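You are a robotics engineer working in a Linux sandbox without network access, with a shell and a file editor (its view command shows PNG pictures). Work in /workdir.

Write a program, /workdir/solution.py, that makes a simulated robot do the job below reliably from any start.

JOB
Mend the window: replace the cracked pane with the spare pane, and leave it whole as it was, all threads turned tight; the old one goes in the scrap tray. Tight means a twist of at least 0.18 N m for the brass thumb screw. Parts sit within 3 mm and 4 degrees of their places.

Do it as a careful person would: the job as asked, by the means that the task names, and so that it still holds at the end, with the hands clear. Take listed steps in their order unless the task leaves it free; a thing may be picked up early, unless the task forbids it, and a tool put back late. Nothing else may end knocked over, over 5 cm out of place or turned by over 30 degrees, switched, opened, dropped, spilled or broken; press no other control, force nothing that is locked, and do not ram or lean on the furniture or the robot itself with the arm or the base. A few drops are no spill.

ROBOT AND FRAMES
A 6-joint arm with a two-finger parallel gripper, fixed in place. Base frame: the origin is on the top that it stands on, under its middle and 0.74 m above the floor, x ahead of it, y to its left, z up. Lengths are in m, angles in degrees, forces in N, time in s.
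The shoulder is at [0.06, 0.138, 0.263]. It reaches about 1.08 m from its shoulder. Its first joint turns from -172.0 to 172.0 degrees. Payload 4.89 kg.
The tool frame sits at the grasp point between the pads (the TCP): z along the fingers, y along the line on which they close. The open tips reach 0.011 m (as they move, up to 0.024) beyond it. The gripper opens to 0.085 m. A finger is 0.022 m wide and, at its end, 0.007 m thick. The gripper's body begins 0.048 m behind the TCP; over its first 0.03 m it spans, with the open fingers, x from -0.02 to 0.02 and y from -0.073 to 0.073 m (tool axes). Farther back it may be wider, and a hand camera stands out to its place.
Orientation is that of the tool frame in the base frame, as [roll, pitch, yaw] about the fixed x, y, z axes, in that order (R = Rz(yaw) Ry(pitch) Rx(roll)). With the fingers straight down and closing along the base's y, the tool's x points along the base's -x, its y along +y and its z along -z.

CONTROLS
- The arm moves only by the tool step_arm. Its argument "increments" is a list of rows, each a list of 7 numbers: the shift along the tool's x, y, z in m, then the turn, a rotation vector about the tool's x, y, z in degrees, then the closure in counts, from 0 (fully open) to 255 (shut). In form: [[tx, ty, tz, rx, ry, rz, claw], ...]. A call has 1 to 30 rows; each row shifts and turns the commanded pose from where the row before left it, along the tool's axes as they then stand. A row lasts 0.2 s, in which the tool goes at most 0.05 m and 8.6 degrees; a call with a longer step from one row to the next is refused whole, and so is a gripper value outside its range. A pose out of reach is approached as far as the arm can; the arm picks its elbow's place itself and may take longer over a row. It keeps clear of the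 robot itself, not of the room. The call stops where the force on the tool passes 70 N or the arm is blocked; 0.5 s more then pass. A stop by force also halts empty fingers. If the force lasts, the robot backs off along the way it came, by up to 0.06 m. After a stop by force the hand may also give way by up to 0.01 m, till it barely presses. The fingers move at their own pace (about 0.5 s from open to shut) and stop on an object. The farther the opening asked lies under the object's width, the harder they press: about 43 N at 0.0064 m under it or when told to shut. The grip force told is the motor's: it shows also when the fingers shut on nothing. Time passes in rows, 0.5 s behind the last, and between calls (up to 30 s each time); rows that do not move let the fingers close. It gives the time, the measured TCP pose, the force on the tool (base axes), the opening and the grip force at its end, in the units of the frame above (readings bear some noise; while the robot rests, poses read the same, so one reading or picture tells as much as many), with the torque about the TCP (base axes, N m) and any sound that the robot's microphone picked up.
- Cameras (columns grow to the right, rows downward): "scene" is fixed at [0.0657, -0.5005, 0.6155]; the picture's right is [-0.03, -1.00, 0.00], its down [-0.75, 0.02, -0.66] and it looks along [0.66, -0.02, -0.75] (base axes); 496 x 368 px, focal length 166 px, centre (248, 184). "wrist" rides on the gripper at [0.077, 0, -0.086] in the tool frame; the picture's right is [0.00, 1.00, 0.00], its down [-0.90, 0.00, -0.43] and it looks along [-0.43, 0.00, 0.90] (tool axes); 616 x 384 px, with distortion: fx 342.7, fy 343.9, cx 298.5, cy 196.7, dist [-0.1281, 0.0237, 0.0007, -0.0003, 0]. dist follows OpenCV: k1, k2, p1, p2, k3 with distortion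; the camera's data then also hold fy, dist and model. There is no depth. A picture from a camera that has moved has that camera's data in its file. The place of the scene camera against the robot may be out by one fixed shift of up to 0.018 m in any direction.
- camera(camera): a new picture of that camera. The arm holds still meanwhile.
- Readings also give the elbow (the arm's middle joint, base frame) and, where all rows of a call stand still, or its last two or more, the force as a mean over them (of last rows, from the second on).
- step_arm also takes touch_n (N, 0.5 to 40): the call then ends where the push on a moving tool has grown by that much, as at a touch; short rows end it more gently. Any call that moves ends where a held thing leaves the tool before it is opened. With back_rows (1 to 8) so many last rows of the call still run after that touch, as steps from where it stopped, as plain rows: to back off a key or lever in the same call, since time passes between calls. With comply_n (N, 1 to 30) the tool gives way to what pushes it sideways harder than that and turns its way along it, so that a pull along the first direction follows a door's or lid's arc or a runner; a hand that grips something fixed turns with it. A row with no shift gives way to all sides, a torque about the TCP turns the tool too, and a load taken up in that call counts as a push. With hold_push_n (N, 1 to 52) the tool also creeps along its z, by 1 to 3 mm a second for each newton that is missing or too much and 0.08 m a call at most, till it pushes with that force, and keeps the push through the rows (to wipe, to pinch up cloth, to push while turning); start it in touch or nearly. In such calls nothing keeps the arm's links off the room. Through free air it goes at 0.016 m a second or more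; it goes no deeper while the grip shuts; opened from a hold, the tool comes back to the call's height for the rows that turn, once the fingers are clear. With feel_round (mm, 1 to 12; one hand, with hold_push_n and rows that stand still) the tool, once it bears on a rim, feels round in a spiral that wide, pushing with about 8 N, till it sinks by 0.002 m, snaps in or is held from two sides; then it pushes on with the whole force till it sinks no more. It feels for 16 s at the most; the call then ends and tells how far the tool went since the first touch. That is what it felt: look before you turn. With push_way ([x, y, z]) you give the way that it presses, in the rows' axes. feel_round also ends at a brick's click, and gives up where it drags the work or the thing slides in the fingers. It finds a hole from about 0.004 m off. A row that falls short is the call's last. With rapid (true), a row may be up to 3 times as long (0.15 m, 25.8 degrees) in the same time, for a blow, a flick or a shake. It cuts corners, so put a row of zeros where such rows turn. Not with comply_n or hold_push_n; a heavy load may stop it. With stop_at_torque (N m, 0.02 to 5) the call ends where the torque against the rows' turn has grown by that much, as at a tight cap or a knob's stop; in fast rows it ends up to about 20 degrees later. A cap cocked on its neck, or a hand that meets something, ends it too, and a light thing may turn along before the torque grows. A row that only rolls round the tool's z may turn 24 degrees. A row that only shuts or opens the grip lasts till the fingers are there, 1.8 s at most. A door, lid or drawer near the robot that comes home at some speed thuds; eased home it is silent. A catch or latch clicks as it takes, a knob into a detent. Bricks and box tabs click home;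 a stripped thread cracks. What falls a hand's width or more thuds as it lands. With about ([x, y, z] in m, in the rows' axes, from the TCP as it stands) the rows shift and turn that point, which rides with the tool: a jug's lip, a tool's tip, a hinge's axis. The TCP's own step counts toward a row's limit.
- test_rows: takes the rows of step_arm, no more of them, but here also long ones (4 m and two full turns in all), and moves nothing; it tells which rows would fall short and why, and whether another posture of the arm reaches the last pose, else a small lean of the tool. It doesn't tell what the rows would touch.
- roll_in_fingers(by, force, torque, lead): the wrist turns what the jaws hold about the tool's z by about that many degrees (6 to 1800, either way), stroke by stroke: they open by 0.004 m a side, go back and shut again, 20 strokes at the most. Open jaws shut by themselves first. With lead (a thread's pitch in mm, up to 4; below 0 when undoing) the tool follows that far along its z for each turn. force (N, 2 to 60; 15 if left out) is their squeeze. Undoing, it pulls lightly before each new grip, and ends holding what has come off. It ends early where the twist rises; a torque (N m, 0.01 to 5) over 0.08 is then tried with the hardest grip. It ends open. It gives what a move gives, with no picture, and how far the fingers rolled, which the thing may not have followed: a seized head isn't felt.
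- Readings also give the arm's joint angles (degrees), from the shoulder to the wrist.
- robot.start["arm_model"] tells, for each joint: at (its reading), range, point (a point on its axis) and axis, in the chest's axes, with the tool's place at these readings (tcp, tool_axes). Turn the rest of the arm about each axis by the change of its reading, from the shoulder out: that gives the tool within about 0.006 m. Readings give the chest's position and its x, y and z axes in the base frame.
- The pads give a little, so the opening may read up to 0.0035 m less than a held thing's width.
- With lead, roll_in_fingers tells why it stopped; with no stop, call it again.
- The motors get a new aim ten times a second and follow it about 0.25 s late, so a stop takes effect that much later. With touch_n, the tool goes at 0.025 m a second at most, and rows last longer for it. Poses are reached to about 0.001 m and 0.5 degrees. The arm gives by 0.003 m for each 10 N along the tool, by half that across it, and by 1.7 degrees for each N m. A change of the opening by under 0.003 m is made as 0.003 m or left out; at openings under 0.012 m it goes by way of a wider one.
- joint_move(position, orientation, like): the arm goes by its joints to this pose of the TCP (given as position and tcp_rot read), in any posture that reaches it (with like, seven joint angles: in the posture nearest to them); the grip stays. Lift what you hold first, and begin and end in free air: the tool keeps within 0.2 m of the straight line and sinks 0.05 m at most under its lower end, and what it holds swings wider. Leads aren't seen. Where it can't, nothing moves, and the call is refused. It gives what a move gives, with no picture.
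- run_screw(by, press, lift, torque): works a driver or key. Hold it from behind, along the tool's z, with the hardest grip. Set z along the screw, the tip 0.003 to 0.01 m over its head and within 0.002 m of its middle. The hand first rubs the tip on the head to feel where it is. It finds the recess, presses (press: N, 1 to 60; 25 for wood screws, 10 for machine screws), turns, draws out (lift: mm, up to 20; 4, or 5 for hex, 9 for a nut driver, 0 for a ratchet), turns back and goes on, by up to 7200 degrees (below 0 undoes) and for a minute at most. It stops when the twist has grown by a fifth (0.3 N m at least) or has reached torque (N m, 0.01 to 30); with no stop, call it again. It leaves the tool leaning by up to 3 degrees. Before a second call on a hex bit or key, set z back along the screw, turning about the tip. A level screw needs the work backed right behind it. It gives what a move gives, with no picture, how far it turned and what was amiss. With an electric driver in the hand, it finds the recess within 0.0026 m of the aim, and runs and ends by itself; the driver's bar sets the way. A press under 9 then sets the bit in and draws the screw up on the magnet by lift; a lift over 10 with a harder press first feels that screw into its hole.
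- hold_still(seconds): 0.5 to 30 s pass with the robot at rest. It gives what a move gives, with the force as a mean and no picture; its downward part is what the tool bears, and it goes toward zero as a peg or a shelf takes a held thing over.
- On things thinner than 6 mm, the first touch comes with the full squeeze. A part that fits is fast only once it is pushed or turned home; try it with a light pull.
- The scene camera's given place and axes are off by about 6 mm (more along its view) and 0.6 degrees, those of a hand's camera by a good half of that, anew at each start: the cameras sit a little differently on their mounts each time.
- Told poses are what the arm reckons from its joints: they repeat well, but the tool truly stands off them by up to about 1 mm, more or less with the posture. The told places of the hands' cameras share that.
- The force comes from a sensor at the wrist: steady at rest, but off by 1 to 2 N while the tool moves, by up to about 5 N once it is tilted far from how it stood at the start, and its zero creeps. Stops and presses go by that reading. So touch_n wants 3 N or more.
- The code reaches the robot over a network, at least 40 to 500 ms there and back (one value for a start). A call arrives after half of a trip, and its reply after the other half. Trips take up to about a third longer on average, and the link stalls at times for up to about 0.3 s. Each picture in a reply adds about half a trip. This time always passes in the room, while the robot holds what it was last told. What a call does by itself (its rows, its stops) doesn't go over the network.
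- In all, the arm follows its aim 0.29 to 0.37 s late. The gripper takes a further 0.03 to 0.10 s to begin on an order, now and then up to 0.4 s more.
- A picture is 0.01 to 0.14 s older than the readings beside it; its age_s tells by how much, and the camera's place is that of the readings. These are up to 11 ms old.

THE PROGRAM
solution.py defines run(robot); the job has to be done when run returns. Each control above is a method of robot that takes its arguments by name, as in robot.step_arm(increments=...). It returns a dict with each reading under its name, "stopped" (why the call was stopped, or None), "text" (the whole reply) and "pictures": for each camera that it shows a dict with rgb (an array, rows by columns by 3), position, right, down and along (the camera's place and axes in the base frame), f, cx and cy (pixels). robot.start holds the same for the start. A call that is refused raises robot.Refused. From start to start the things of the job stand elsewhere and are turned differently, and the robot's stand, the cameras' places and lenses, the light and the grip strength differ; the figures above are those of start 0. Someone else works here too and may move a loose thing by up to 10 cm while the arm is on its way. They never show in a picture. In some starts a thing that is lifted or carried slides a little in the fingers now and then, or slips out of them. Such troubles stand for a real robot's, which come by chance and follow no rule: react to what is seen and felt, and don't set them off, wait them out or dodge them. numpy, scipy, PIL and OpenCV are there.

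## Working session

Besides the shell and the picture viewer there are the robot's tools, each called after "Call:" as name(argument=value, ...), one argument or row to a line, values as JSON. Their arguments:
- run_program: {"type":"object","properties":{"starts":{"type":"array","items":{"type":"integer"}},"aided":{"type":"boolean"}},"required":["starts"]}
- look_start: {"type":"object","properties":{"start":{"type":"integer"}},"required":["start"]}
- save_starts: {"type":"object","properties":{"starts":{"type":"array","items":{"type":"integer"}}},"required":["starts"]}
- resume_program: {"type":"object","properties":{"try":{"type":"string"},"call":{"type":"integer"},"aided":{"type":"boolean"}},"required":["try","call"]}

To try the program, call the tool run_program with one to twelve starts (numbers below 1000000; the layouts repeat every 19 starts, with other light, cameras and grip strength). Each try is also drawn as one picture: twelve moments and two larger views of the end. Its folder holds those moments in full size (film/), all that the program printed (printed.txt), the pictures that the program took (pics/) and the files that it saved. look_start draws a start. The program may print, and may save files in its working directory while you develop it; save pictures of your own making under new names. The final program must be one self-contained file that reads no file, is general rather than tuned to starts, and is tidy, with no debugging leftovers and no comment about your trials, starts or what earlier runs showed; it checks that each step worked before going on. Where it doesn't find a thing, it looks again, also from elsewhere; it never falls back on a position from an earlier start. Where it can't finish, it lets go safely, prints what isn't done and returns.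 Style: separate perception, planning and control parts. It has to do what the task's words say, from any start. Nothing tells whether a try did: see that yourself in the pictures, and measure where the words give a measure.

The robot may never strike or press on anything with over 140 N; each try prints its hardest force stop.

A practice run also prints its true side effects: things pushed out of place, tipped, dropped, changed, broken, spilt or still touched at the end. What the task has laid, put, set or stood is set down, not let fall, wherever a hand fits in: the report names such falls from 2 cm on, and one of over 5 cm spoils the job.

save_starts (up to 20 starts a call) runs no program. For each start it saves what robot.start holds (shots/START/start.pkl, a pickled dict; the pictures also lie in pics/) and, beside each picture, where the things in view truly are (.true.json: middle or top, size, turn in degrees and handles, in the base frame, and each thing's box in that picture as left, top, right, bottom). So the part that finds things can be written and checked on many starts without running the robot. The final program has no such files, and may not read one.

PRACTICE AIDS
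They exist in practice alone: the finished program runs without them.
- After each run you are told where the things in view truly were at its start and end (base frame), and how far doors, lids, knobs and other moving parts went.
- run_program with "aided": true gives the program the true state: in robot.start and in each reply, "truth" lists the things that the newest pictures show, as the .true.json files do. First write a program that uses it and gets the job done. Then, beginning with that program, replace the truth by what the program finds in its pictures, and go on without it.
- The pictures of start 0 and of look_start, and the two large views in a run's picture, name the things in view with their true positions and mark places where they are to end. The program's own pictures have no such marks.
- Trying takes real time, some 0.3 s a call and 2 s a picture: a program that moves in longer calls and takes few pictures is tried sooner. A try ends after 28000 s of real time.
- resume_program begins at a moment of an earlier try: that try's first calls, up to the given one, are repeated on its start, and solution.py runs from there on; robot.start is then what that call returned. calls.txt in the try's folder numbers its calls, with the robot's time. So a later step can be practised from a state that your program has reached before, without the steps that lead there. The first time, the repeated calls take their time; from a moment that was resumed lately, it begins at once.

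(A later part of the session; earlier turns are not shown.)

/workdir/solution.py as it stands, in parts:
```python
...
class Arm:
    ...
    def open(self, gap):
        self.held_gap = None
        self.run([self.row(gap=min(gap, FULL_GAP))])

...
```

Call:
run_program(
  starts=[1900,1901,1902,1903,1904,1905,1906,1907,1908,1909,1910,1911],
)

```text
start 1900: the program ran to its end; ended at 811 s after 353 calls; force stops 0; side effects: none; picture: runs/021_start1900/film.png
truly, at the start (base frame, m): glass pane middle [0.34, -0.58, 0.103], turned 90.0 degrees; spare pane middle [0.315, -0.188, 0.076], turned 100.0 degrees; sash head rail middle [0.34, -0.52, 0.177], turned 90.0 degrees; brass thumb screw middle [0.34, -0.649, 0.185], turned 90.0 degrees; brass thumb screw middle [0.34, -0.391, 0.185], turned 90.0 degrees; cracked pane middle [0.34, -0.46, 0.103], turned 90.0 degrees; tray top [0.32, -0.83, 0.004], turned 90.0 degrees; screw block middle [0.4, -0.23, 0.016], turned 90.0 degrees
truly, at the end (base frame, m): glass pane middle [0.34, -0.58, 0.103], turned 90.0 degrees; spare pane middle [0.34, -0.461, 0.103], turned 90.0 degrees; sash head rail middle [0.34, -0.521, 0.177], turned 90.0 degrees; brass thumb screw middle [0.34, -0.649, 0.185], turned -34.0 degrees; brass thumb screw middle [0.34, -0.391, 0.185], turned -42.0 degrees; cracked pane middle [0.318, -0.864, 0.006], turned 180.0 degrees; tray top [0.32, -0.831, 0.004], turned 90.0 degrees; screw block middle [0.4, -0.23, 0.016], turned 90.0 degrees; pane holder middle [0.316, -0.188, 0.02], turned 100.0 degrees
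The window is mended.

start 1901: the program ran to its end; ended at 823 s after 355 calls; force stops 0; side effects: none; picture: runs/021_start1901/film.png
truly, at the start (base frame, m): glass pane middle [0.19, -0.63, 0.103], turned 90.0 degrees; spare pane middle [0.143, -0.318, 0.076], turned 81.0 degrees; sash head rail middle [0.19, -0.57, 0.177], turned 90.0 degrees; brass thumb screw middle [0.19, -0.699, 0.185], turned 90.0 degrees; brass thumb screw middle [0.19, -0.441, 0.185], turned 90.0 degrees; cracked pane middle [0.19, -0.51, 0.103], turned 90.0 degrees; tray top [0.17, -0.88, 0.004], turned 90.0 degrees
truly, at the end (base frame, m): glass pane middle [0.19, -0.63, 0.103], turned 90.0 degrees; spare pane middle [0.19, -0.51, 0.103], turned 90.0 degrees; sash head rail middle [0.19, -0.571, 0.177], turned 90.0 degrees; brass thumb screw middle [0.19, -0.699, 0.185], turned -44.0 degrees; brass thumb screw middle [0.19, -0.441, 0.184], turned -46.0 degrees; cracked pane middle [0.169, -0.914, 0.006], turned 0.0 degrees; tray top [0.17, -0.881, 0.004], turned 90.0 degrees; pane holder middle [0.143, -0.318, 0.02], turned 81.0 degrees; screw block middle [0.25, -0.28, 0.016], turned 90.0 degrees
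The window is mended.

start 1902: the program ran to its end; ended at 811 s after 354 calls; force stops 0; side effects: none; picture: runs/021_start1902/film.png
truly, at the start (base frame, m): glass pane middle [0.523, 0.156, 0.103], turned -135.0 degrees; spare pane middle [0.443, -0.2, 0.076], turned -147.0 degrees; sash head rail middle [0.481, 0.113, 0.177], turned -135.0 degrees; brass thumb screw middle [0.572, 0.204, 0.185], turned -135.0 degrees; brass thumb screw middle [0.39, 0.022, 0.185], turned -135.0 degrees; cracked pane middle [0.438, 0.071, 0.103], turned -135.0 degrees; tray top [0.714, 0.318, 0.004], turned -135.0 degrees
truly, at the end (base frame, m): glass pane middle [0.523, 0.156, 0.103], turned -135.0 degrees; spare pane middle [0.439, 0.071, 0.103], turned -135.0 degrees; sash head rail middle [0.481, 0.114, 0.177], turned -135.0 degrees; brass thumb screw middle [0.572, 0.204, 0.185], turned 107.0 degrees; brass thumb screw middle [0.39, 0.022, 0.184], turned 100.0 degrees; cracked pane middle [0.739, 0.341, 0.006], turned 135.0 degrees; tray top [0.715, 0.319, 0.004], turned -135.0 degrees; screw block middle [0.233, -0.049, 0.016], turned -135.0 degrees; pane holder middle [0.442, -0.199, 0.02], turned -147.0 degrees
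The window is mended.

start 1903: the program ran to its end; ended at 802 s after 359 calls; force stops 0; side effects: none; picture: runs/021_start1903/film.png
truly, at the start (base frame, m): glass pane middle [0.34, -0.58, 0.103], turned 90.0 degrees; spare pane middle [0.253, -0.182, 0.076], turned 98.0 degrees; sash head rail middle [0.34, -0.52, 0.177], turned 90.0 degrees; brass thumb screw middle [0.34, -0.649, 0.185], turned 90.0 degrees; brass thumb screw middle [0.34, -0.391, 0.185], turned 90.0 degrees; cracked pane middle [0.34, -0.46, 0.103], turned 90.0 degrees; tray top [0.32, -0.83, 0.004], turned 90.0 degrees; screw block middle [0.4, -0.23, 0.016], turned 90.0 degrees; pane holder middle [0.251, -0.182, 0.02], turned 98.0 degrees
truly, at the end (base frame, m): glass pane middle [0.34, -0.58, 0.103], turned 90.0 degrees; spare pane middle [0.34, -0.461, 0.103], turned 90.0 degrees; sash head rail middle [0.34, -0.52, 0.177], turned 90.0 degrees; brass thumb screw middle [0.34, -0.649, 0.185], turned -27.0 degrees; brass thumb screw middle [0.34, -0.391, 0.185], turned -40.0 degrees; cracked pane middle [0.317, -0.864, 0.006], turned 180.0 degrees; tray top [0.32, -0.831, 0.004], turned 90.0 degrees; screw block middle [0.4, -0.23, 0.016], turned 90.0 degrees; pane holder middle [0.253, -0.182, 0.02], turned 98.0 degrees
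The window is mended.

start 1904: the program ran to its end; ended at 819 s after 358 calls; force stops 0; side effects: none; picture: runs/021_start1904/film.png
truly, at the start (base frame, m): glass pane middle [0.34, -0.58, 0.103], turned 90.0 degrees; spare pane middle [0.194, -0.345, 0.076], turned 86.0 degrees; sash head rail middle [0.34, -0.52, 0.177], turned 90.0 degrees; brass thumb screw middle [0.34, -0.649, 0.185], turned 90.0 degrees; brass thumb screw middle [0.34, -0.391, 0.185], turned 90.0 degrees; cracked pane middle [0.34, -0.46, 0.103], turned 90.0 degrees; tray top [0.32, -0.83, 0.004], turned 90.0 degrees; screw block middle [0.4, -0.23, 0.016], turned 90.0 degrees; pane holder middle [0.193, -0.345, 0.02], turned 86.0 degrees
truly, at the end (base frame, m): glass pane middle [0.34, -0.58, 0.103], turned 90.0 degrees; spare pane middle [0.34, -0.46, 0.103], turned 90.0 degrees; sash head rail middle [0.34, -0.52, 0.177], turned 90.0 degrees; brass thumb screw middle [0.34, -0.649, 0.185], turned -41.0 degrees; brass thumb screw middle [0.34, -0.391, 0.185], turned -25.0 degrees; cracked pane middle [0.319, -0.864, 0.006], turned 180.0 degrees; tray top [0.32, -0.832, 0.004], turned 90.0 degrees; scrap tray middle [0.32, -0.832, 0.018], turned 90.0 degrees
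The window is mended.

start 1905: the program ran to its end; ended at 801 s after 351 calls; force stops 0; side effects: none; picture: runs/021_start1905/film.png
truly, at the start (base frame, m): glass pane middle [0.29, -0.63, 0.103], turned 90.0 degrees; spare pane middle [0.17, -0.303, 0.076], turned 108.0 degrees; sash head rail middle [0.29, -0.57, 0.177], turned 90.0 degrees; brass thumb screw middle [0.29, -0.699, 0.184], turned 90.0 degrees; brass thumb screw middle [0.29, -0.441, 0.184], turned 90.0 degrees; cracked pane middle [0.29, -0.51, 0.103], turned 90.0 degrees; tray top [0.27, -0.88, 0.004], turned 90.0 degrees; window sash leaflet middle [0.018, -0.832, 0.133], turned 98.0 degrees
truly, at the end (base frame, m): glass pane middle [0.29, -0.63, 0.103], turned 90.0 degrees; spare pane middle [0.29, -0.51, 0.103], turned 90.0 degrees; sash head rail middle [0.29, -0.57, 0.177], turned 90.0 degrees; brass thumb screw middle [0.29, -0.699, 0.184], turned -43.0 degrees; brass thumb screw middle [0.29, -0.441, 0.184], turned -26.0 degrees; cracked pane middle [0.27, -0.914, 0.006], turned 180.0 degrees; tray top [0.27, -0.882, 0.004], turned 90.0 degrees; scrap tray middle [0.27, -0.882, 0.017], turned 90.0 degrees; window sash leaflet middle [0.018, -0.832, 0.133], turned 98.0 degrees
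The window is mended.

start 1906: the program ran to its end; ended at 878 s after 349 calls; force stops 0; side effects: none; picture: runs/021_start1906/film.png
truly, at the start (base frame, m): glass pane middle [0.11, 0.63, 0.103], turned -90.0 degrees; spare pane middle [0.274, 0.258, 0.076], turned -107.0 degrees; sash head rail middle [0.11, 0.57, 0.177], turned -90.0 degrees; brass thumb screw middle [0.11, 0.699, 0.185], turned -90.0 degrees; brass thumb screw middle [0.11, 0.441, 0.185], turned -90.0 degrees; cracked pane middle [0.11, 0.51, 0.103], turned -90.0 degrees; tray top [0.13, 0.88, 0.004], turned -90.0 degrees
truly, at the end (base frame, m): glass pane middle [0.11, 0.63, 0.103], turned -90.0 degrees; spare pane middle [0.11, 0.51, 0.103], turned -90.0 degrees; sash head rail middle [0.11, 0.571, 0.177], turned -90.0 degrees; brass thumb screw middle [0.11, 0.699, 0.184], turned 142.0 degrees; brass thumb screw middle [0.11, 0.441, 0.184], turned 152.0 degrees; cracked pane middle [0.132, 0.914, 0.006], turned 180.0 degrees; tray top [0.13, 0.881, 0.004], turned -90.0 degrees; scrap tray middle [0.13, 0.881, 0.018], turned -90.0 degrees
The window is mended.

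start 1907: the program ran to its end; ended at 933 s after 360 calls; force stops 0; side effects: none; picture: runs/021_start1907/film.png
truly, at the start (base frame, m): glass pane middle [0.289, -0.629, 0.103], turned 90.0 degrees; spare pane middle [0.122, -0.3, 0.076], turned 55.0 degrees; sash head rail middle [0.289, -0.569, 0.177], turned 90.0 degrees; brass thumb screw middle [0.289, -0.698, 0.184], turned 90.0 degrees; brass thumb screw middle [0.289, -0.44, 0.184], turned 90.0 degrees; cracked pane middle [0.289, -0.509, 0.103], turned 90.0 degrees; tray top [0.269, -0.879, 0.004], turned 90.0 degrees
truly, at the end (base frame, m): glass pane middle [0.289, -0.629, 0.103], turned 90.0 degrees; spare pane middle [0.289, -0.509, 0.103], turned 90.0 degrees; sash head rail middle [0.289, -0.57, 0.177], turned 90.0 degrees; brass thumb screw middle [0.289, -0.698, 0.184], turned -41.0 degrees; brass thumb screw middle [0.289, -0.44, 0.184], turned -24.0 degrees; cracked pane middle [0.269, -0.914, 0.006], turned 180.0 degrees; tray top [0.269, -0.881, 0.004], turned 90.0 degrees; scrap tray middle [0.269, -0.881, 0.017], turned 90.0 degrees; window sash leaflet middle [0.021, -0.95, 0.133], turned 90.0 degrees
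The window is mended.

start 1908: the program ran to its end; ended at 818 s after 352 calls; force stops 0; side effects: none; picture: runs/021_start1908/film.png
truly, at the start (base frame, m): glass pane middle [0.29, -0.58, 0.103], turned 90.0 degrees; spare pane middle [0.251, -0.252, 0.076], turned 98.0 degrees; sash head rail middle [0.29, -0.52, 0.177], turned 90.0 degrees; brass thumb screw middle [0.29, -0.649, 0.184], turned 90.0 degrees; brass thumb screw middle [0.29, -0.391, 0.184], turned 90.0 degrees; cracked pane middle [0.29, -0.46, 0.103], turned 90.0 degrees; tray top [0.27, -0.83, 0.004], turned 90.0 degrees
truly, at the end (base frame, m): glass pane middle [0.29, -0.58, 0.103], turned 90.0 degrees; spare pane middle [0.29, -0.46, 0.103], turned 90.0 degrees; sash head rail middle [0.29, -0.52, 0.177], turned 90.0 degrees; brass thumb screw middle [0.29, -0.649, 0.184], turned -41.0 degrees; brass thumb screw middle [0.29, -0.391, 0.184], turned -44.0 degrees; cracked pane middle [0.268, -0.864, 0.006], turned 180.0 degrees; tray top [0.27, -0.831, 0.004], turned 90.0 degrees; scrap tray middle [0.27, -0.831, 0.017], turned 90.0 degrees
The window is mended.

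start 1909: the program ran to its end; ended at 789 s after 352 calls; force stops 0; side effects: none; picture: runs/021_start1909/film.png
truly, at the start (base frame, m): glass pane middle [0.29, -0.63, 0.103], turned 90.0 degrees; spare pane middle [0.103, -0.343, 0.076], turned 98.0 degrees; sash head rail middle [0.29, -0.57, 0.177], turned 90.0 degrees; brass thumb screw middle [0.29, -0.699, 0.184], turned 90.0 degrees; brass thumb screw middle [0.29, -0.441, 0.184], turned 90.0 degrees; cracked pane middle [0.29, -0.51, 0.103], turned 90.0 degrees; tray top [0.27, -0.88, 0.004], turned 90.0 degrees
truly, at the end (base frame, m): glass pane middle [0.29, -0.63, 0.103], turned 90.0 degrees; spare pane middle [0.29, -0.51, 0.103], turned 90.0 degrees; sash head rail middle [0.29, -0.57, 0.177], turned 90.0 degrees; brass thumb screw middle [0.29, -0.699, 0.184], turned -37.0 degrees; brass thumb screw middle [0.29, -0.441, 0.184], turned -40.0 degrees; cracked pane middle [0.267, -0.914, 0.006], turned 180.0 degrees; tray top [0.27, -0.881, 0.004], turned 90.0 degrees; scrap tray middle [0.27, -0.881, 0.017], turned 90.0 degrees; window sash leaflet middle [0.014, -0.814, 0.133], turned 82.0 degrees
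The window is mended.

start 1910: the program ran to its end; ended at 777 s after 354 calls; force stops 0; side effects: none; picture: runs/021_start1910/film.png
truly, at the start (base frame, m): glass pane middle [0.239, -0.58, 0.103], turned 90.0 degrees; spare pane middle [0.142, -0.31, 0.076], turned 94.0 degrees; sash head rail middle [0.239, -0.52, 0.177], turned 90.0 degrees; brass thumb screw middle [0.239, -0.649, 0.185], turned 90.0 degrees; brass thumb screw middle [0.239, -0.391, 0.185], turned 90.0 degrees; cracked pane middle [0.239, -0.46, 0.103], turned 90.0 degrees; tray top [0.219, -0.83, 0.004], turned 90.0 degrees
truly, at the end (base frame, m): glass pane middle [0.239, -0.58, 0.103], turned 90.0 degrees; spare pane middle [0.239, -0.459, 0.103], turned 90.0 degrees; sash head rail middle [0.239, -0.519, 0.177], turned 90.0 degrees; brass thumb screw middle [0.239, -0.649, 0.185], turned -36.0 degrees; brass thumb screw middle [0.239, -0.391, 0.185], turned -37.0 degrees; cracked pane middle [0.217, -0.864, 0.006], turned 180.0 degrees; tray top [0.219, -0.832, 0.004], turned 90.0 degrees; scrap tray middle [0.219, -0.832, 0.018], turned 90.0 degrees
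The window is mended.

start 1911: the program ran to its end; ended at 806 s after 352 calls; force stops 0; side effects: none; picture: runs/021_start1911/film.png
truly, at the start (base frame, m): glass pane middle [0.29, -0.63, 0.103], turned 90.0 degrees; spare pane middle [0.184, -0.276, 0.076], turned 110.0 degrees; sash head rail middle [0.29, -0.57, 0.177], turned 90.0 degrees; brass thumb screw middle [0.29, -0.699, 0.184], turned 90.0 degrees; brass thumb screw middle [0.29, -0.441, 0.184], turned 90.0 degrees; cracked pane middle [0.29, -0.51, 0.103], turned 90.0 degrees; tray top [0.27, -0.88, 0.004], turned 90.0 degrees; window sash leaflet middle [0.004, -0.891, 0.133], turned 75.0 degrees
truly, at the end (base frame, m): glass pane middle [0.29, -0.63, 0.103], turned 90.0 degrees; spare pane middle [0.29, -0.51, 0.103], turned 90.0 degrees; sash head rail middle [0.29, -0.57, 0.177], turned 90.0 degrees; brass thumb screw middle [0.29, -0.699, 0.184], turned -42.0 degrees; brass thumb screw middle [0.29, -0.441, 0.184], turned -26.0 degrees; cracked pane middle [0.266, -0.914, 0.006], turned 180.0 degrees; tray top [0.27, -0.881, 0.004], turned 90.0 degrees; scrap tray middle [0.27, -0.881, 0.017], turned 90.0 degrees; window sash leaflet middle [0.004, -0.891, 0.133], turned 75.0 degrees
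The window is mended.
```

Call:
run_program(
  starts=[1912,1913,1914,1915,1916,1917,1918,52731,204817,377006,640093,918274],
)

```text
start 1912: the program ran to its end; ended at 813 s after 368 calls; force stops 0; side effects: none; picture: runs/022_start1912/film.png
truly, at the start (base frame, m): glass pane middle [0.453, 0.085, 0.103], turned -135.0 degrees; spare pane middle [0.312, -0.285, 0.076], turned -150.0 degrees; sash head rail middle [0.41, 0.042, 0.177], turned -135.0 degrees; brass thumb screw middle [0.501, 0.134, 0.185], turned -135.0 degrees; brass thumb screw middle [0.319, -0.049, 0.185], turned -135.0 degrees; cracked pane middle [0.368, 0.0, 0.103], turned -135.0 degrees; tray top [0.643, 0.247, 0.004], turned -135.0 degrees
truly, at the end (base frame, m): glass pane middle [0.453, 0.085, 0.103], turned -135.0 degrees; spare pane middle [0.368, 0.0, 0.103], turned -135.0 degrees; sash head rail middle [0.409, 0.042, 0.177], turned -135.0 degrees; brass thumb screw middle [0.501, 0.134, 0.184], turned 99.0 degrees; brass thumb screw middle [0.319, -0.049, 0.184], turned 94.0 degrees; cracked pane middle [0.668, 0.272, 0.006], turned 135.0 degrees; tray top [0.645, 0.249, 0.004], turned -135.0 degrees; screw block middle [0.163, -0.12, 0.016], turned -135.0 degrees; pane holder middle [0.311, -0.284, 0.02], turned -150.0 degrees
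The window is mended.

start 1913: the program ran to its end; ended at 829 s after 356 calls; force stops 0; side effects: none; picture: runs/022_start1913/film.png
truly, at the start (base frame, m): glass pane middle [0.34, -0.58, 0.103], turned 90.0 degrees; spare pane middle [0.159, -0.343, 0.076], turned 128.0 degrees; sash head rail middle [0.34, -0.52, 0.177], turned 90.0 degrees; brass thumb screw middle [0.34, -0.649, 0.185], turned 90.0 degrees; brass thumb screw middle [0.34, -0.391, 0.185], turned 90.0 degrees; cracked pane middle [0.34, -0.46, 0.103], turned 90.0 degrees; tray top [0.32, -0.83, 0.004], turned 90.0 degrees
truly, at the end (base frame, m): glass pane middle [0.34, -0.58, 0.103], turned 90.0 degrees; spare pane middle [0.34, -0.46, 0.103], turned 90.0 degrees; sash head rail middle [0.34, -0.52, 0.177], turned 90.0 degrees; brass thumb screw middle [0.34, -0.649, 0.185], turned -40.0 degrees; brass thumb screw middle [0.34, -0.391, 0.185], turned -38.0 degrees; cracked pane middle [0.318, -0.864, 0.006], turned -180.0 degrees; tray top [0.32, -0.831, 0.004], turned 90.0 degrees; scrap tray middle [0.32, -0.831, 0.018], turned 90.0 degrees
The window is mended.

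start 1914: the program ran to its end; ended at 972 s after 351 calls; force stops 0; side effects: none; picture: runs/022_start1914/film.png
truly, at the start (base frame, m): glass pane middle [0.289, -0.629, 0.103], turned 90.0 degrees; spare pane middle [0.114, -0.33, 0.076], turned 58.0 degrees; sash head rail middle [0.289, -0.569, 0.177], turned 90.0 degrees; brass thumb screw middle [0.289, -0.698, 0.184], turned 90.0 degrees; brass thumb screw middle [0.289, -0.44, 0.184], turned 90.0 degrees; cracked pane middle [0.289, -0.509, 0.103], turned 90.0 degrees; tray top [0.269, -0.879, 0.004], turned 90.0 degrees
truly, at the end (base frame, m): glass pane middle [0.289, -0.629, 0.103], turned 90.0 degrees; spare pane middle [0.289, -0.51, 0.103], turned 90.0 degrees; sash head rail middle [0.289, -0.57, 0.177], turned 90.0 degrees; brass thumb screw middle [0.289, -0.698, 0.184], turned -37.0 degrees; brass thumb screw middle [0.289, -0.44, 0.184], turned -29.0 degrees; cracked pane middle [0.267, -0.913, 0.006], turned 180.0 degrees; tray top [0.269, -0.881, 0.004], turned 90.0 degrees; scrap tray middle [0.269, -0.881, 0.017], turned 90.0 degrees
The window is mended.

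start 1915: the program ran to its end; ended at 829 s after 350 calls; force stops 0; side effects: none; picture: runs/022_start1915/film.png
truly, at the start (base frame, m): glass pane middle [0.34, -0.58, 0.103], turned 90.0 degrees; spare pane middle [0.27, -0.237, 0.076], turned 108.0 degrees; sash head rail middle [0.34, -0.52, 0.177], turned 90.0 degrees; brass thumb screw middle [0.34, -0.649, 0.185], turned 90.0 degrees; brass thumb screw middle [0.34, -0.391, 0.185], turned 90.0 degrees; cracked pane middle [0.34, -0.46, 0.103], turned 90.0 degrees; tray top [0.32, -0.83, 0.004], turned 90.0 degrees; screw block middle [0.4, -0.23, 0.016], turned 90.0 degrees; pane holder middle [0.269, -0.238, 0.02], turned 108.0 degrees
truly, at the end (base frame, m): glass pane middle [0.34, -0.58, 0.103], turned 90.0 degrees; spare pane middle [0.34, -0.461, 0.103], turned 90.0 degrees; sash head rail middle [0.34, -0.521, 0.177], turned 90.0 degrees; brass thumb screw middle [0.34, -0.649, 0.185], turned -43.0 degrees; brass thumb screw middle [0.34, -0.391, 0.185], turned -24.0 degrees; cracked pane middle [0.319, -0.864, 0.006], turned 180.0 degrees; tray top [0.32, -0.832, 0.004], turned 90.0 degrees; scrap tray middle [0.32, -0.832, 0.018], turned 90.0 degrees
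The window is mended.

start 1916: the program ran to its end; ended at 901 s after 357 calls; force stops 0; side effects: none; picture: runs/022_start1916/film.png
truly, at the start (base frame, m): glass pane middle [0.29, -0.63, 0.103], turned 90.0 degrees; spare pane middle [0.185, -0.288, 0.076], turned 73.0 degrees; sash head rail middle [0.29, -0.57, 0.177], turned 90.0 degrees; brass thumb screw middle [0.29, -0.699, 0.184], turned 90.0 degrees; brass thumb screw middle [0.29, -0.441, 0.184], turned 90.0 degrees; cracked pane middle [0.29, -0.51, 0.103], turned 90.0 degrees; tray top [0.27, -0.88, 0.004], turned 90.0 degrees; pane holder middle [0.184, -0.287, 0.02], turned 73.0 degrees; screw block middle [0.35, -0.28, 0.016], turned 90.0 degrees
truly, at the end (base frame, m): glass pane middle [0.29, -0.63, 0.103], turned 90.0 degrees; spare pane middle [0.29, -0.509, 0.103], turned 90.0 degrees; sash head rail middle [0.29, -0.57, 0.177], turned 90.0 degrees; brass thumb screw middle [0.29, -0.699, 0.184], turned -46.0 degrees; brass thumb screw middle [0.29, -0.441, 0.184], turned -31.0 degrees; cracked pane middle [0.269, -0.914, 0.006], turned 180.0 degrees; tray top [0.27, -0.881, 0.004], turned 90.0 degrees; scrap tray middle [0.27, -0.881, 0.017], turned 90.0 degrees; window sash leaflet middle [-0.029, -0.856, 0.133], turned 77.0 degrees
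The window is mended.

start 1917: the program ran to its end; ended at 869 s after 358 calls; force stops 0; side effects: none; picture: runs/022_start1917/film.png
truly, at the start (base frame, m): glass pane middle [0.289, -0.629, 0.103], turned 90.0 degrees; spare pane middle [0.268, -0.239, 0.076], turned 104.0 degrees; sash head rail middle [0.289, -0.569, 0.177], turned 90.0 degrees; brass thumb screw middle [0.289, -0.698, 0.184], turned 90.0 degrees; brass thumb screw middle [0.289, -0.44, 0.184], turned 90.0 degrees; cracked pane middle [0.289, -0.509, 0.103], turned 90.0 degrees; tray top [0.269, -0.879, 0.004], turned 90.0 degrees
truly, at the end (base frame, m): glass pane middle [0.289, -0.629, 0.103], turned 90.0 degrees; spare pane middle [0.289, -0.51, 0.103], turned 90.0 degrees; sash head rail middle [0.289, -0.57, 0.177], turned 90.0 degrees; brass thumb screw middle [0.289, -0.698, 0.184], turned -37.0 degrees; brass thumb screw middle [0.289, -0.44, 0.184], turned -47.0 degrees; cracked pane middle [0.271, -0.913, 0.006], turned -180.0 degrees; tray top [0.269, -0.881, 0.004], turned 90.0 degrees; screw block middle [0.349, -0.279, 0.016], turned 90.0 degrees; pane holder middle [0.269, -0.239, 0.02], turned 104.0 degrees
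The window is mended.

start 1918: the program ran to its end; ended at 885 s after 352 calls; force stops 0; side effects: none; picture: runs/022_start1918/film.png
truly, at the start (base frame, m): glass pane middle [0.289, -0.629, 0.103], turned 90.0 degrees; spare pane middle [0.2, -0.305, 0.076], turned 112.0 degrees; sash head rail middle [0.289, -0.569, 0.177], turned 90.0 degrees; brass thumb screw middle [0.289, -0.698, 0.184], turned 90.0 degrees; brass thumb screw middle [0.289, -0.44, 0.184], turned 90.0 degrees; cracked pane middle [0.289, -0.509, 0.103], turned 90.0 degrees; tray top [0.269, -0.879, 0.004], turned 90.0 degrees
truly, at the end (base frame, m): glass pane middle [0.289, -0.629, 0.103], turned 90.0 degrees; spare pane middle [0.289, -0.51, 0.103], turned 90.0 degrees; sash head rail middle [0.289, -0.57, 0.177], turned 90.0 degrees; brass thumb screw middle [0.289, -0.698, 0.184], turned -42.0 degrees; brass thumb screw middle [0.289, -0.44, 0.184], turned -41.0 degrees; cracked pane middle [0.269, -0.913, 0.006], turned 180.0 degrees; tray top [0.269, -0.881, 0.004], turned 90.0 degrees; pane holder middle [0.202, -0.305, 0.02], turned 112.0 degrees; screw block middle [0.349, -0.279, 0.016], turned 90.0 degrees
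The window is mended.

start 52731: the program ran to its end; ended at 823 s after 352 calls; force stops 0; side effects: none; picture: runs/022_start52731/film.png
truly, at the start (base frame, m): glass pane middle [0.11, 0.63, 0.103], turned -90.0 degrees; spare pane middle [0.274, 0.258, 0.076], turned -107.0 degrees; sash head rail middle [0.11, 0.57, 0.177], turned -90.0 degrees; brass thumb screw middle [0.11, 0.699, 0.185], turned -90.0 degrees; brass thumb screw middle [0.11, 0.441, 0.185], turned -90.0 degrees; cracked pane middle [0.11, 0.51, 0.103], turned -90.0 degrees; tray top [0.13, 0.88, 0.004], turned -90.0 degrees; pane holder middle [0.275, 0.257, 0.02], turned -107.0 degrees; screw block middle [0.05, 0.28, 0.016], turned -90.0 degrees
truly, at the end (base frame, m): glass pane middle [0.11, 0.63, 0.103], turned -90.0 degrees; spare pane middle [0.11, 0.51, 0.103], turned -90.0 degrees; sash head rail middle [0.11, 0.57, 0.177], turned -90.0 degrees; brass thumb screw middle [0.11, 0.699, 0.184], turned 144.0 degrees; brass thumb screw middle [0.11, 0.441, 0.185], turned 158.0 degrees; cracked pane middle [0.132, 0.914, 0.006], turned 180.0 degrees; tray top [0.13, 0.881, 0.004], turned -90.0 degrees; scrap tray middle [0.13, 0.881, 0.018], turned -90.0 degrees
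The window is mended.

start 204817: the program ran to its end; ended at 809 s after 356 calls; force stops 0; side effects: none; picture: runs/022_start204817/film.png
truly, at the start (base frame, m): glass pane middle [0.29, -0.63, 0.103], turned 90.0 degrees; spare pane middle [0.185, -0.288, 0.076], turned 73.0 degrees; sash head rail middle [0.29, -0.57, 0.177], turned 90.0 degrees; brass thumb screw middle [0.29, -0.699, 0.184], turned 90.0 degrees; brass thumb screw middle [0.29, -0.441, 0.184], turned 90.0 degrees; cracked pane middle [0.29, -0.51, 0.103], turned 90.0 degrees; tray top [0.27, -0.88, 0.004], turned 90.0 degrees; screw block middle [0.35, -0.28, 0.016], turned 90.0 degrees; pane holder middle [0.184, -0.287, 0.02], turned 73.0 degrees
truly, at the end (base frame, m): glass pane middle [0.29, -0.63, 0.103], turned 90.0 degrees; spare pane middle [0.29, -0.51, 0.103], turned 90.0 degrees; sash head rail middle [0.29, -0.57, 0.177], turned 90.0 degrees; brass thumb screw middle [0.29, -0.699, 0.184], turned -45.0 degrees; brass thumb screw middle [0.29, -0.441, 0.184], turned -36.0 degrees; cracked pane middle [0.267, -0.913, 0.006], turned 180.0 degrees; tray top [0.27, -0.88, 0.004], turned 90.0 degrees; screw block middle [0.35, -0.28, 0.016], turned 90.0 degrees; pane holder middle [0.185, -0.288, 0.02], turned 73.0 degrees
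The window is mended.

start 377006: the program ran to its end; ended at 921 s after 348 calls; force stops 0; side effects: none; picture: runs/022_start377006/film.png
truly, at the start (base frame, m): glass pane middle [0.29, -0.58, 0.103], turned 90.0 degrees; spare pane middle [0.251, -0.252, 0.076], turned 98.0 degrees; sash head rail middle [0.29, -0.52, 0.177], turned 90.0 degrees; brass thumb screw middle [0.29, -0.649, 0.184], turned 90.0 degrees; brass thumb screw middle [0.29, -0.391, 0.184], turned 90.0 degrees; cracked pane middle [0.29, -0.46, 0.103], turned 90.0 degrees; tray top [0.27, -0.83, 0.004], turned 90.0 degrees
truly, at the end (base frame, m): glass pane middle [0.29, -0.58, 0.103], turned 90.0 degrees; spare pane middle [0.29, -0.46, 0.103], turned 90.0 degrees; sash head rail middle [0.29, -0.52, 0.177], turned 90.0 degrees; brass thumb screw middle [0.29, -0.649, 0.184], turned -29.0 degrees; brass thumb screw middle [0.29, -0.391, 0.184], turned -45.0 degrees; cracked pane middle [0.268, -0.864, 0.006], turned 180.0 degrees; tray top [0.27, -0.831, 0.004], turned 90.0 degrees; pane holder middle [0.252, -0.252, 0.02], turned 98.0 degrees; screw block middle [0.35, -0.23, 0.016], turned 90.0 degrees
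The window is mended.

start 640093: the program ran to its end; ended at 798 s after 353 calls; force stops 0; side effects: none; picture: runs/022_start640093/film.png
truly, at the start (base frame, m): glass pane middle [0.523, 0.156, 0.103], turned -135.0 degrees; spare pane middle [0.443, -0.2, 0.076], turned -147.0 degrees; sash head rail middle [0.481, 0.113, 0.177], turned -135.0 degrees; brass thumb screw middle [0.572, 0.204, 0.185], turned -135.0 degrees; brass thumb screw middle [0.39, 0.022, 0.185], turned -135.0 degrees; cracked pane middle [0.438, 0.071, 0.103], turned -135.0 degrees; tray top [0.714, 0.318, 0.004], turned -135.0 degrees
truly, at the end (base frame, m): glass pane middle [0.523, 0.155, 0.103], turned -135.0 degrees; spare pane middle [0.439, 0.071, 0.103], turned -135.0 degrees; sash head rail middle [0.481, 0.113, 0.177], turned -135.0 degrees; brass thumb screw middle [0.572, 0.204, 0.184], turned 96.0 degrees; brass thumb screw middle [0.39, 0.022, 0.184], turned 97.0 degrees; cracked pane middle [0.739, 0.342, 0.006], turned 135.0 degrees; tray top [0.716, 0.319, 0.004], turned -135.0 degrees; scrap tray middle [0.716, 0.319, 0.018], turned -135.0 degrees
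The window is mended.

start 918274: the program ran to its end; ended at 849 s after 355 calls; force stops 0; side effects: none; picture: runs/022_start918274/film.png
truly, at the start (base frame, m): glass pane middle [0.34, -0.58, 0.103], turned 90.0 degrees; spare pane middle [0.194, -0.345, 0.076], turned 86.0 degrees; sash head rail middle [0.34, -0.52, 0.177], turned 90.0 degrees; brass thumb screw middle [0.34, -0.649, 0.185], turned 90.0 degrees; brass thumb screw middle [0.34, -0.391, 0.185], turned 90.0 degrees; cracked pane middle [0.34, -0.46, 0.103], turned 90.0 degrees; tray top [0.32, -0.83, 0.004], turned 90.0 degrees; pane holder middle [0.193, -0.345, 0.02], turned 86.0 degrees
truly, at the end (base frame, m): glass pane middle [0.34, -0.58, 0.103], turned 90.0 degrees; spare pane middle [0.34, -0.46, 0.103], turned 90.0 degrees; sash head rail middle [0.34, -0.52, 0.177], turned 90.0 degrees; brass thumb screw middle [0.34, -0.649, 0.185], turned -40.0 degrees; brass thumb screw middle [0.34, -0.391, 0.185], turned -26.0 degrees; cracked pane middle [0.319, -0.865, 0.006], turned -180.0 degrees; tray top [0.32, -0.832, 0.004], turned 90.0 degrees; scrap tray middle [0.32, -0.832, 0.018], turned 90.0 degrees
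The window is mended.
```

```bash
cd /workdir && ls runs/021_start1900 && tail -14 runs/021_start1900/calls.txt | cut -c1-260
```

```text
calls.txt
film
film.png
pics
printed.txt
solution.py
340 789.5 s step_arm
341 791.3 s step_arm
342 793.8 s step_arm
343 795.2 s step_arm
344 796.6 s step_arm
345 797.6 s step_arm
346 799.0 s step_arm
347 801.5 s step_arm
348 804.1 s step_arm
349 805.5 s step_arm
350 806.6 s step_arm
351 807.8 s step_arm
352 809.2 s step_arm
353 810.6 s step_arm
```

```bash
cd /workdir && python3 - <<'EOF'
import glob,itertools
for f in sorted(glob.glob('runs/02[12]_*')):
    c=[l.split()[-1] for l in open(f+'/calls.txt') if l[0].isdigit()]
    print(f[14:],'picks',sum(k=='test_rows' for k,_ in itertools.groupby(c)),'pics',c.count('camera'),end=' | ')
EOF
echo; cmp solution.py runs/022_start1912/solution.py && echo same file
```

```text
1900 picks 4 pics 21 | 1901 picks 4 pics 21 | 1902 picks 4 pics 21 | 1903 picks 4 pics 21 | 1904 picks 4 pics 21 | 1905 picks 4 pics 21 | 1906 picks 4 pics 21 | 1907 picks 4 pics 22 | 1908 picks 4 pics 21 | 1909 picks 4 pics 21 | 1910 picks 4 pics 23 | 1911 picks 4 pics 21 | 1912 picks 4 pics 21 | 1913 picks 4 pics 21 | 1914 picks 4 pics 21 | 1915 picks 4 pics 21 | 1916 picks 4 pics 21 | 1917 picks 4 pics 21 | 1918 picks 4 pics 21 | 204817 picks 4 pics 21 | 377006 picks 4 pics 21 | 52731 picks 4 pics 21 | 640093 picks 4 pics 21 | 918274 picks 4 pics 21 | 
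same file
```

View /workdir/runs/022_start918274/film.png

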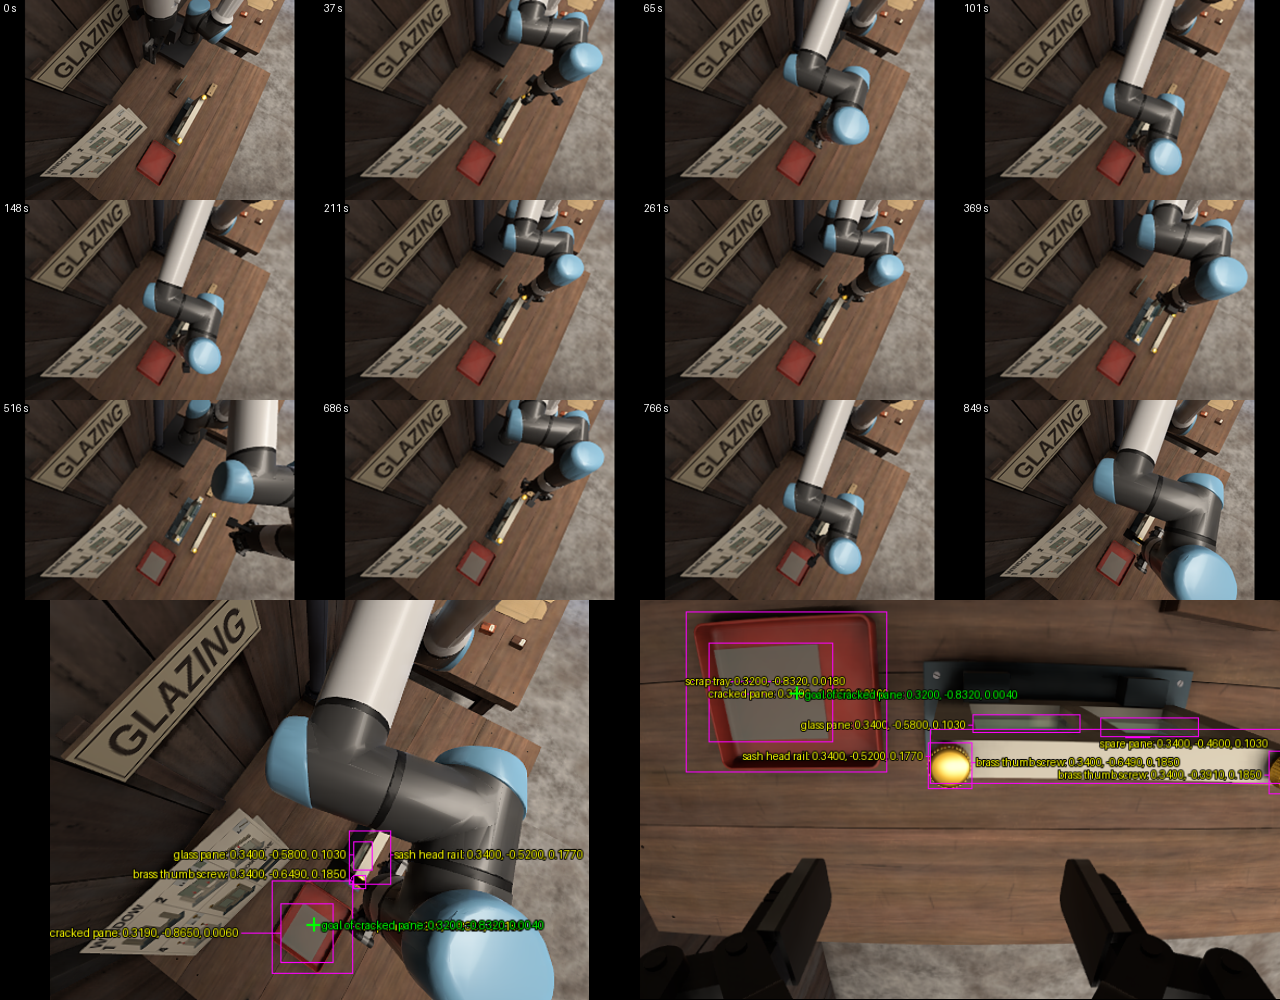

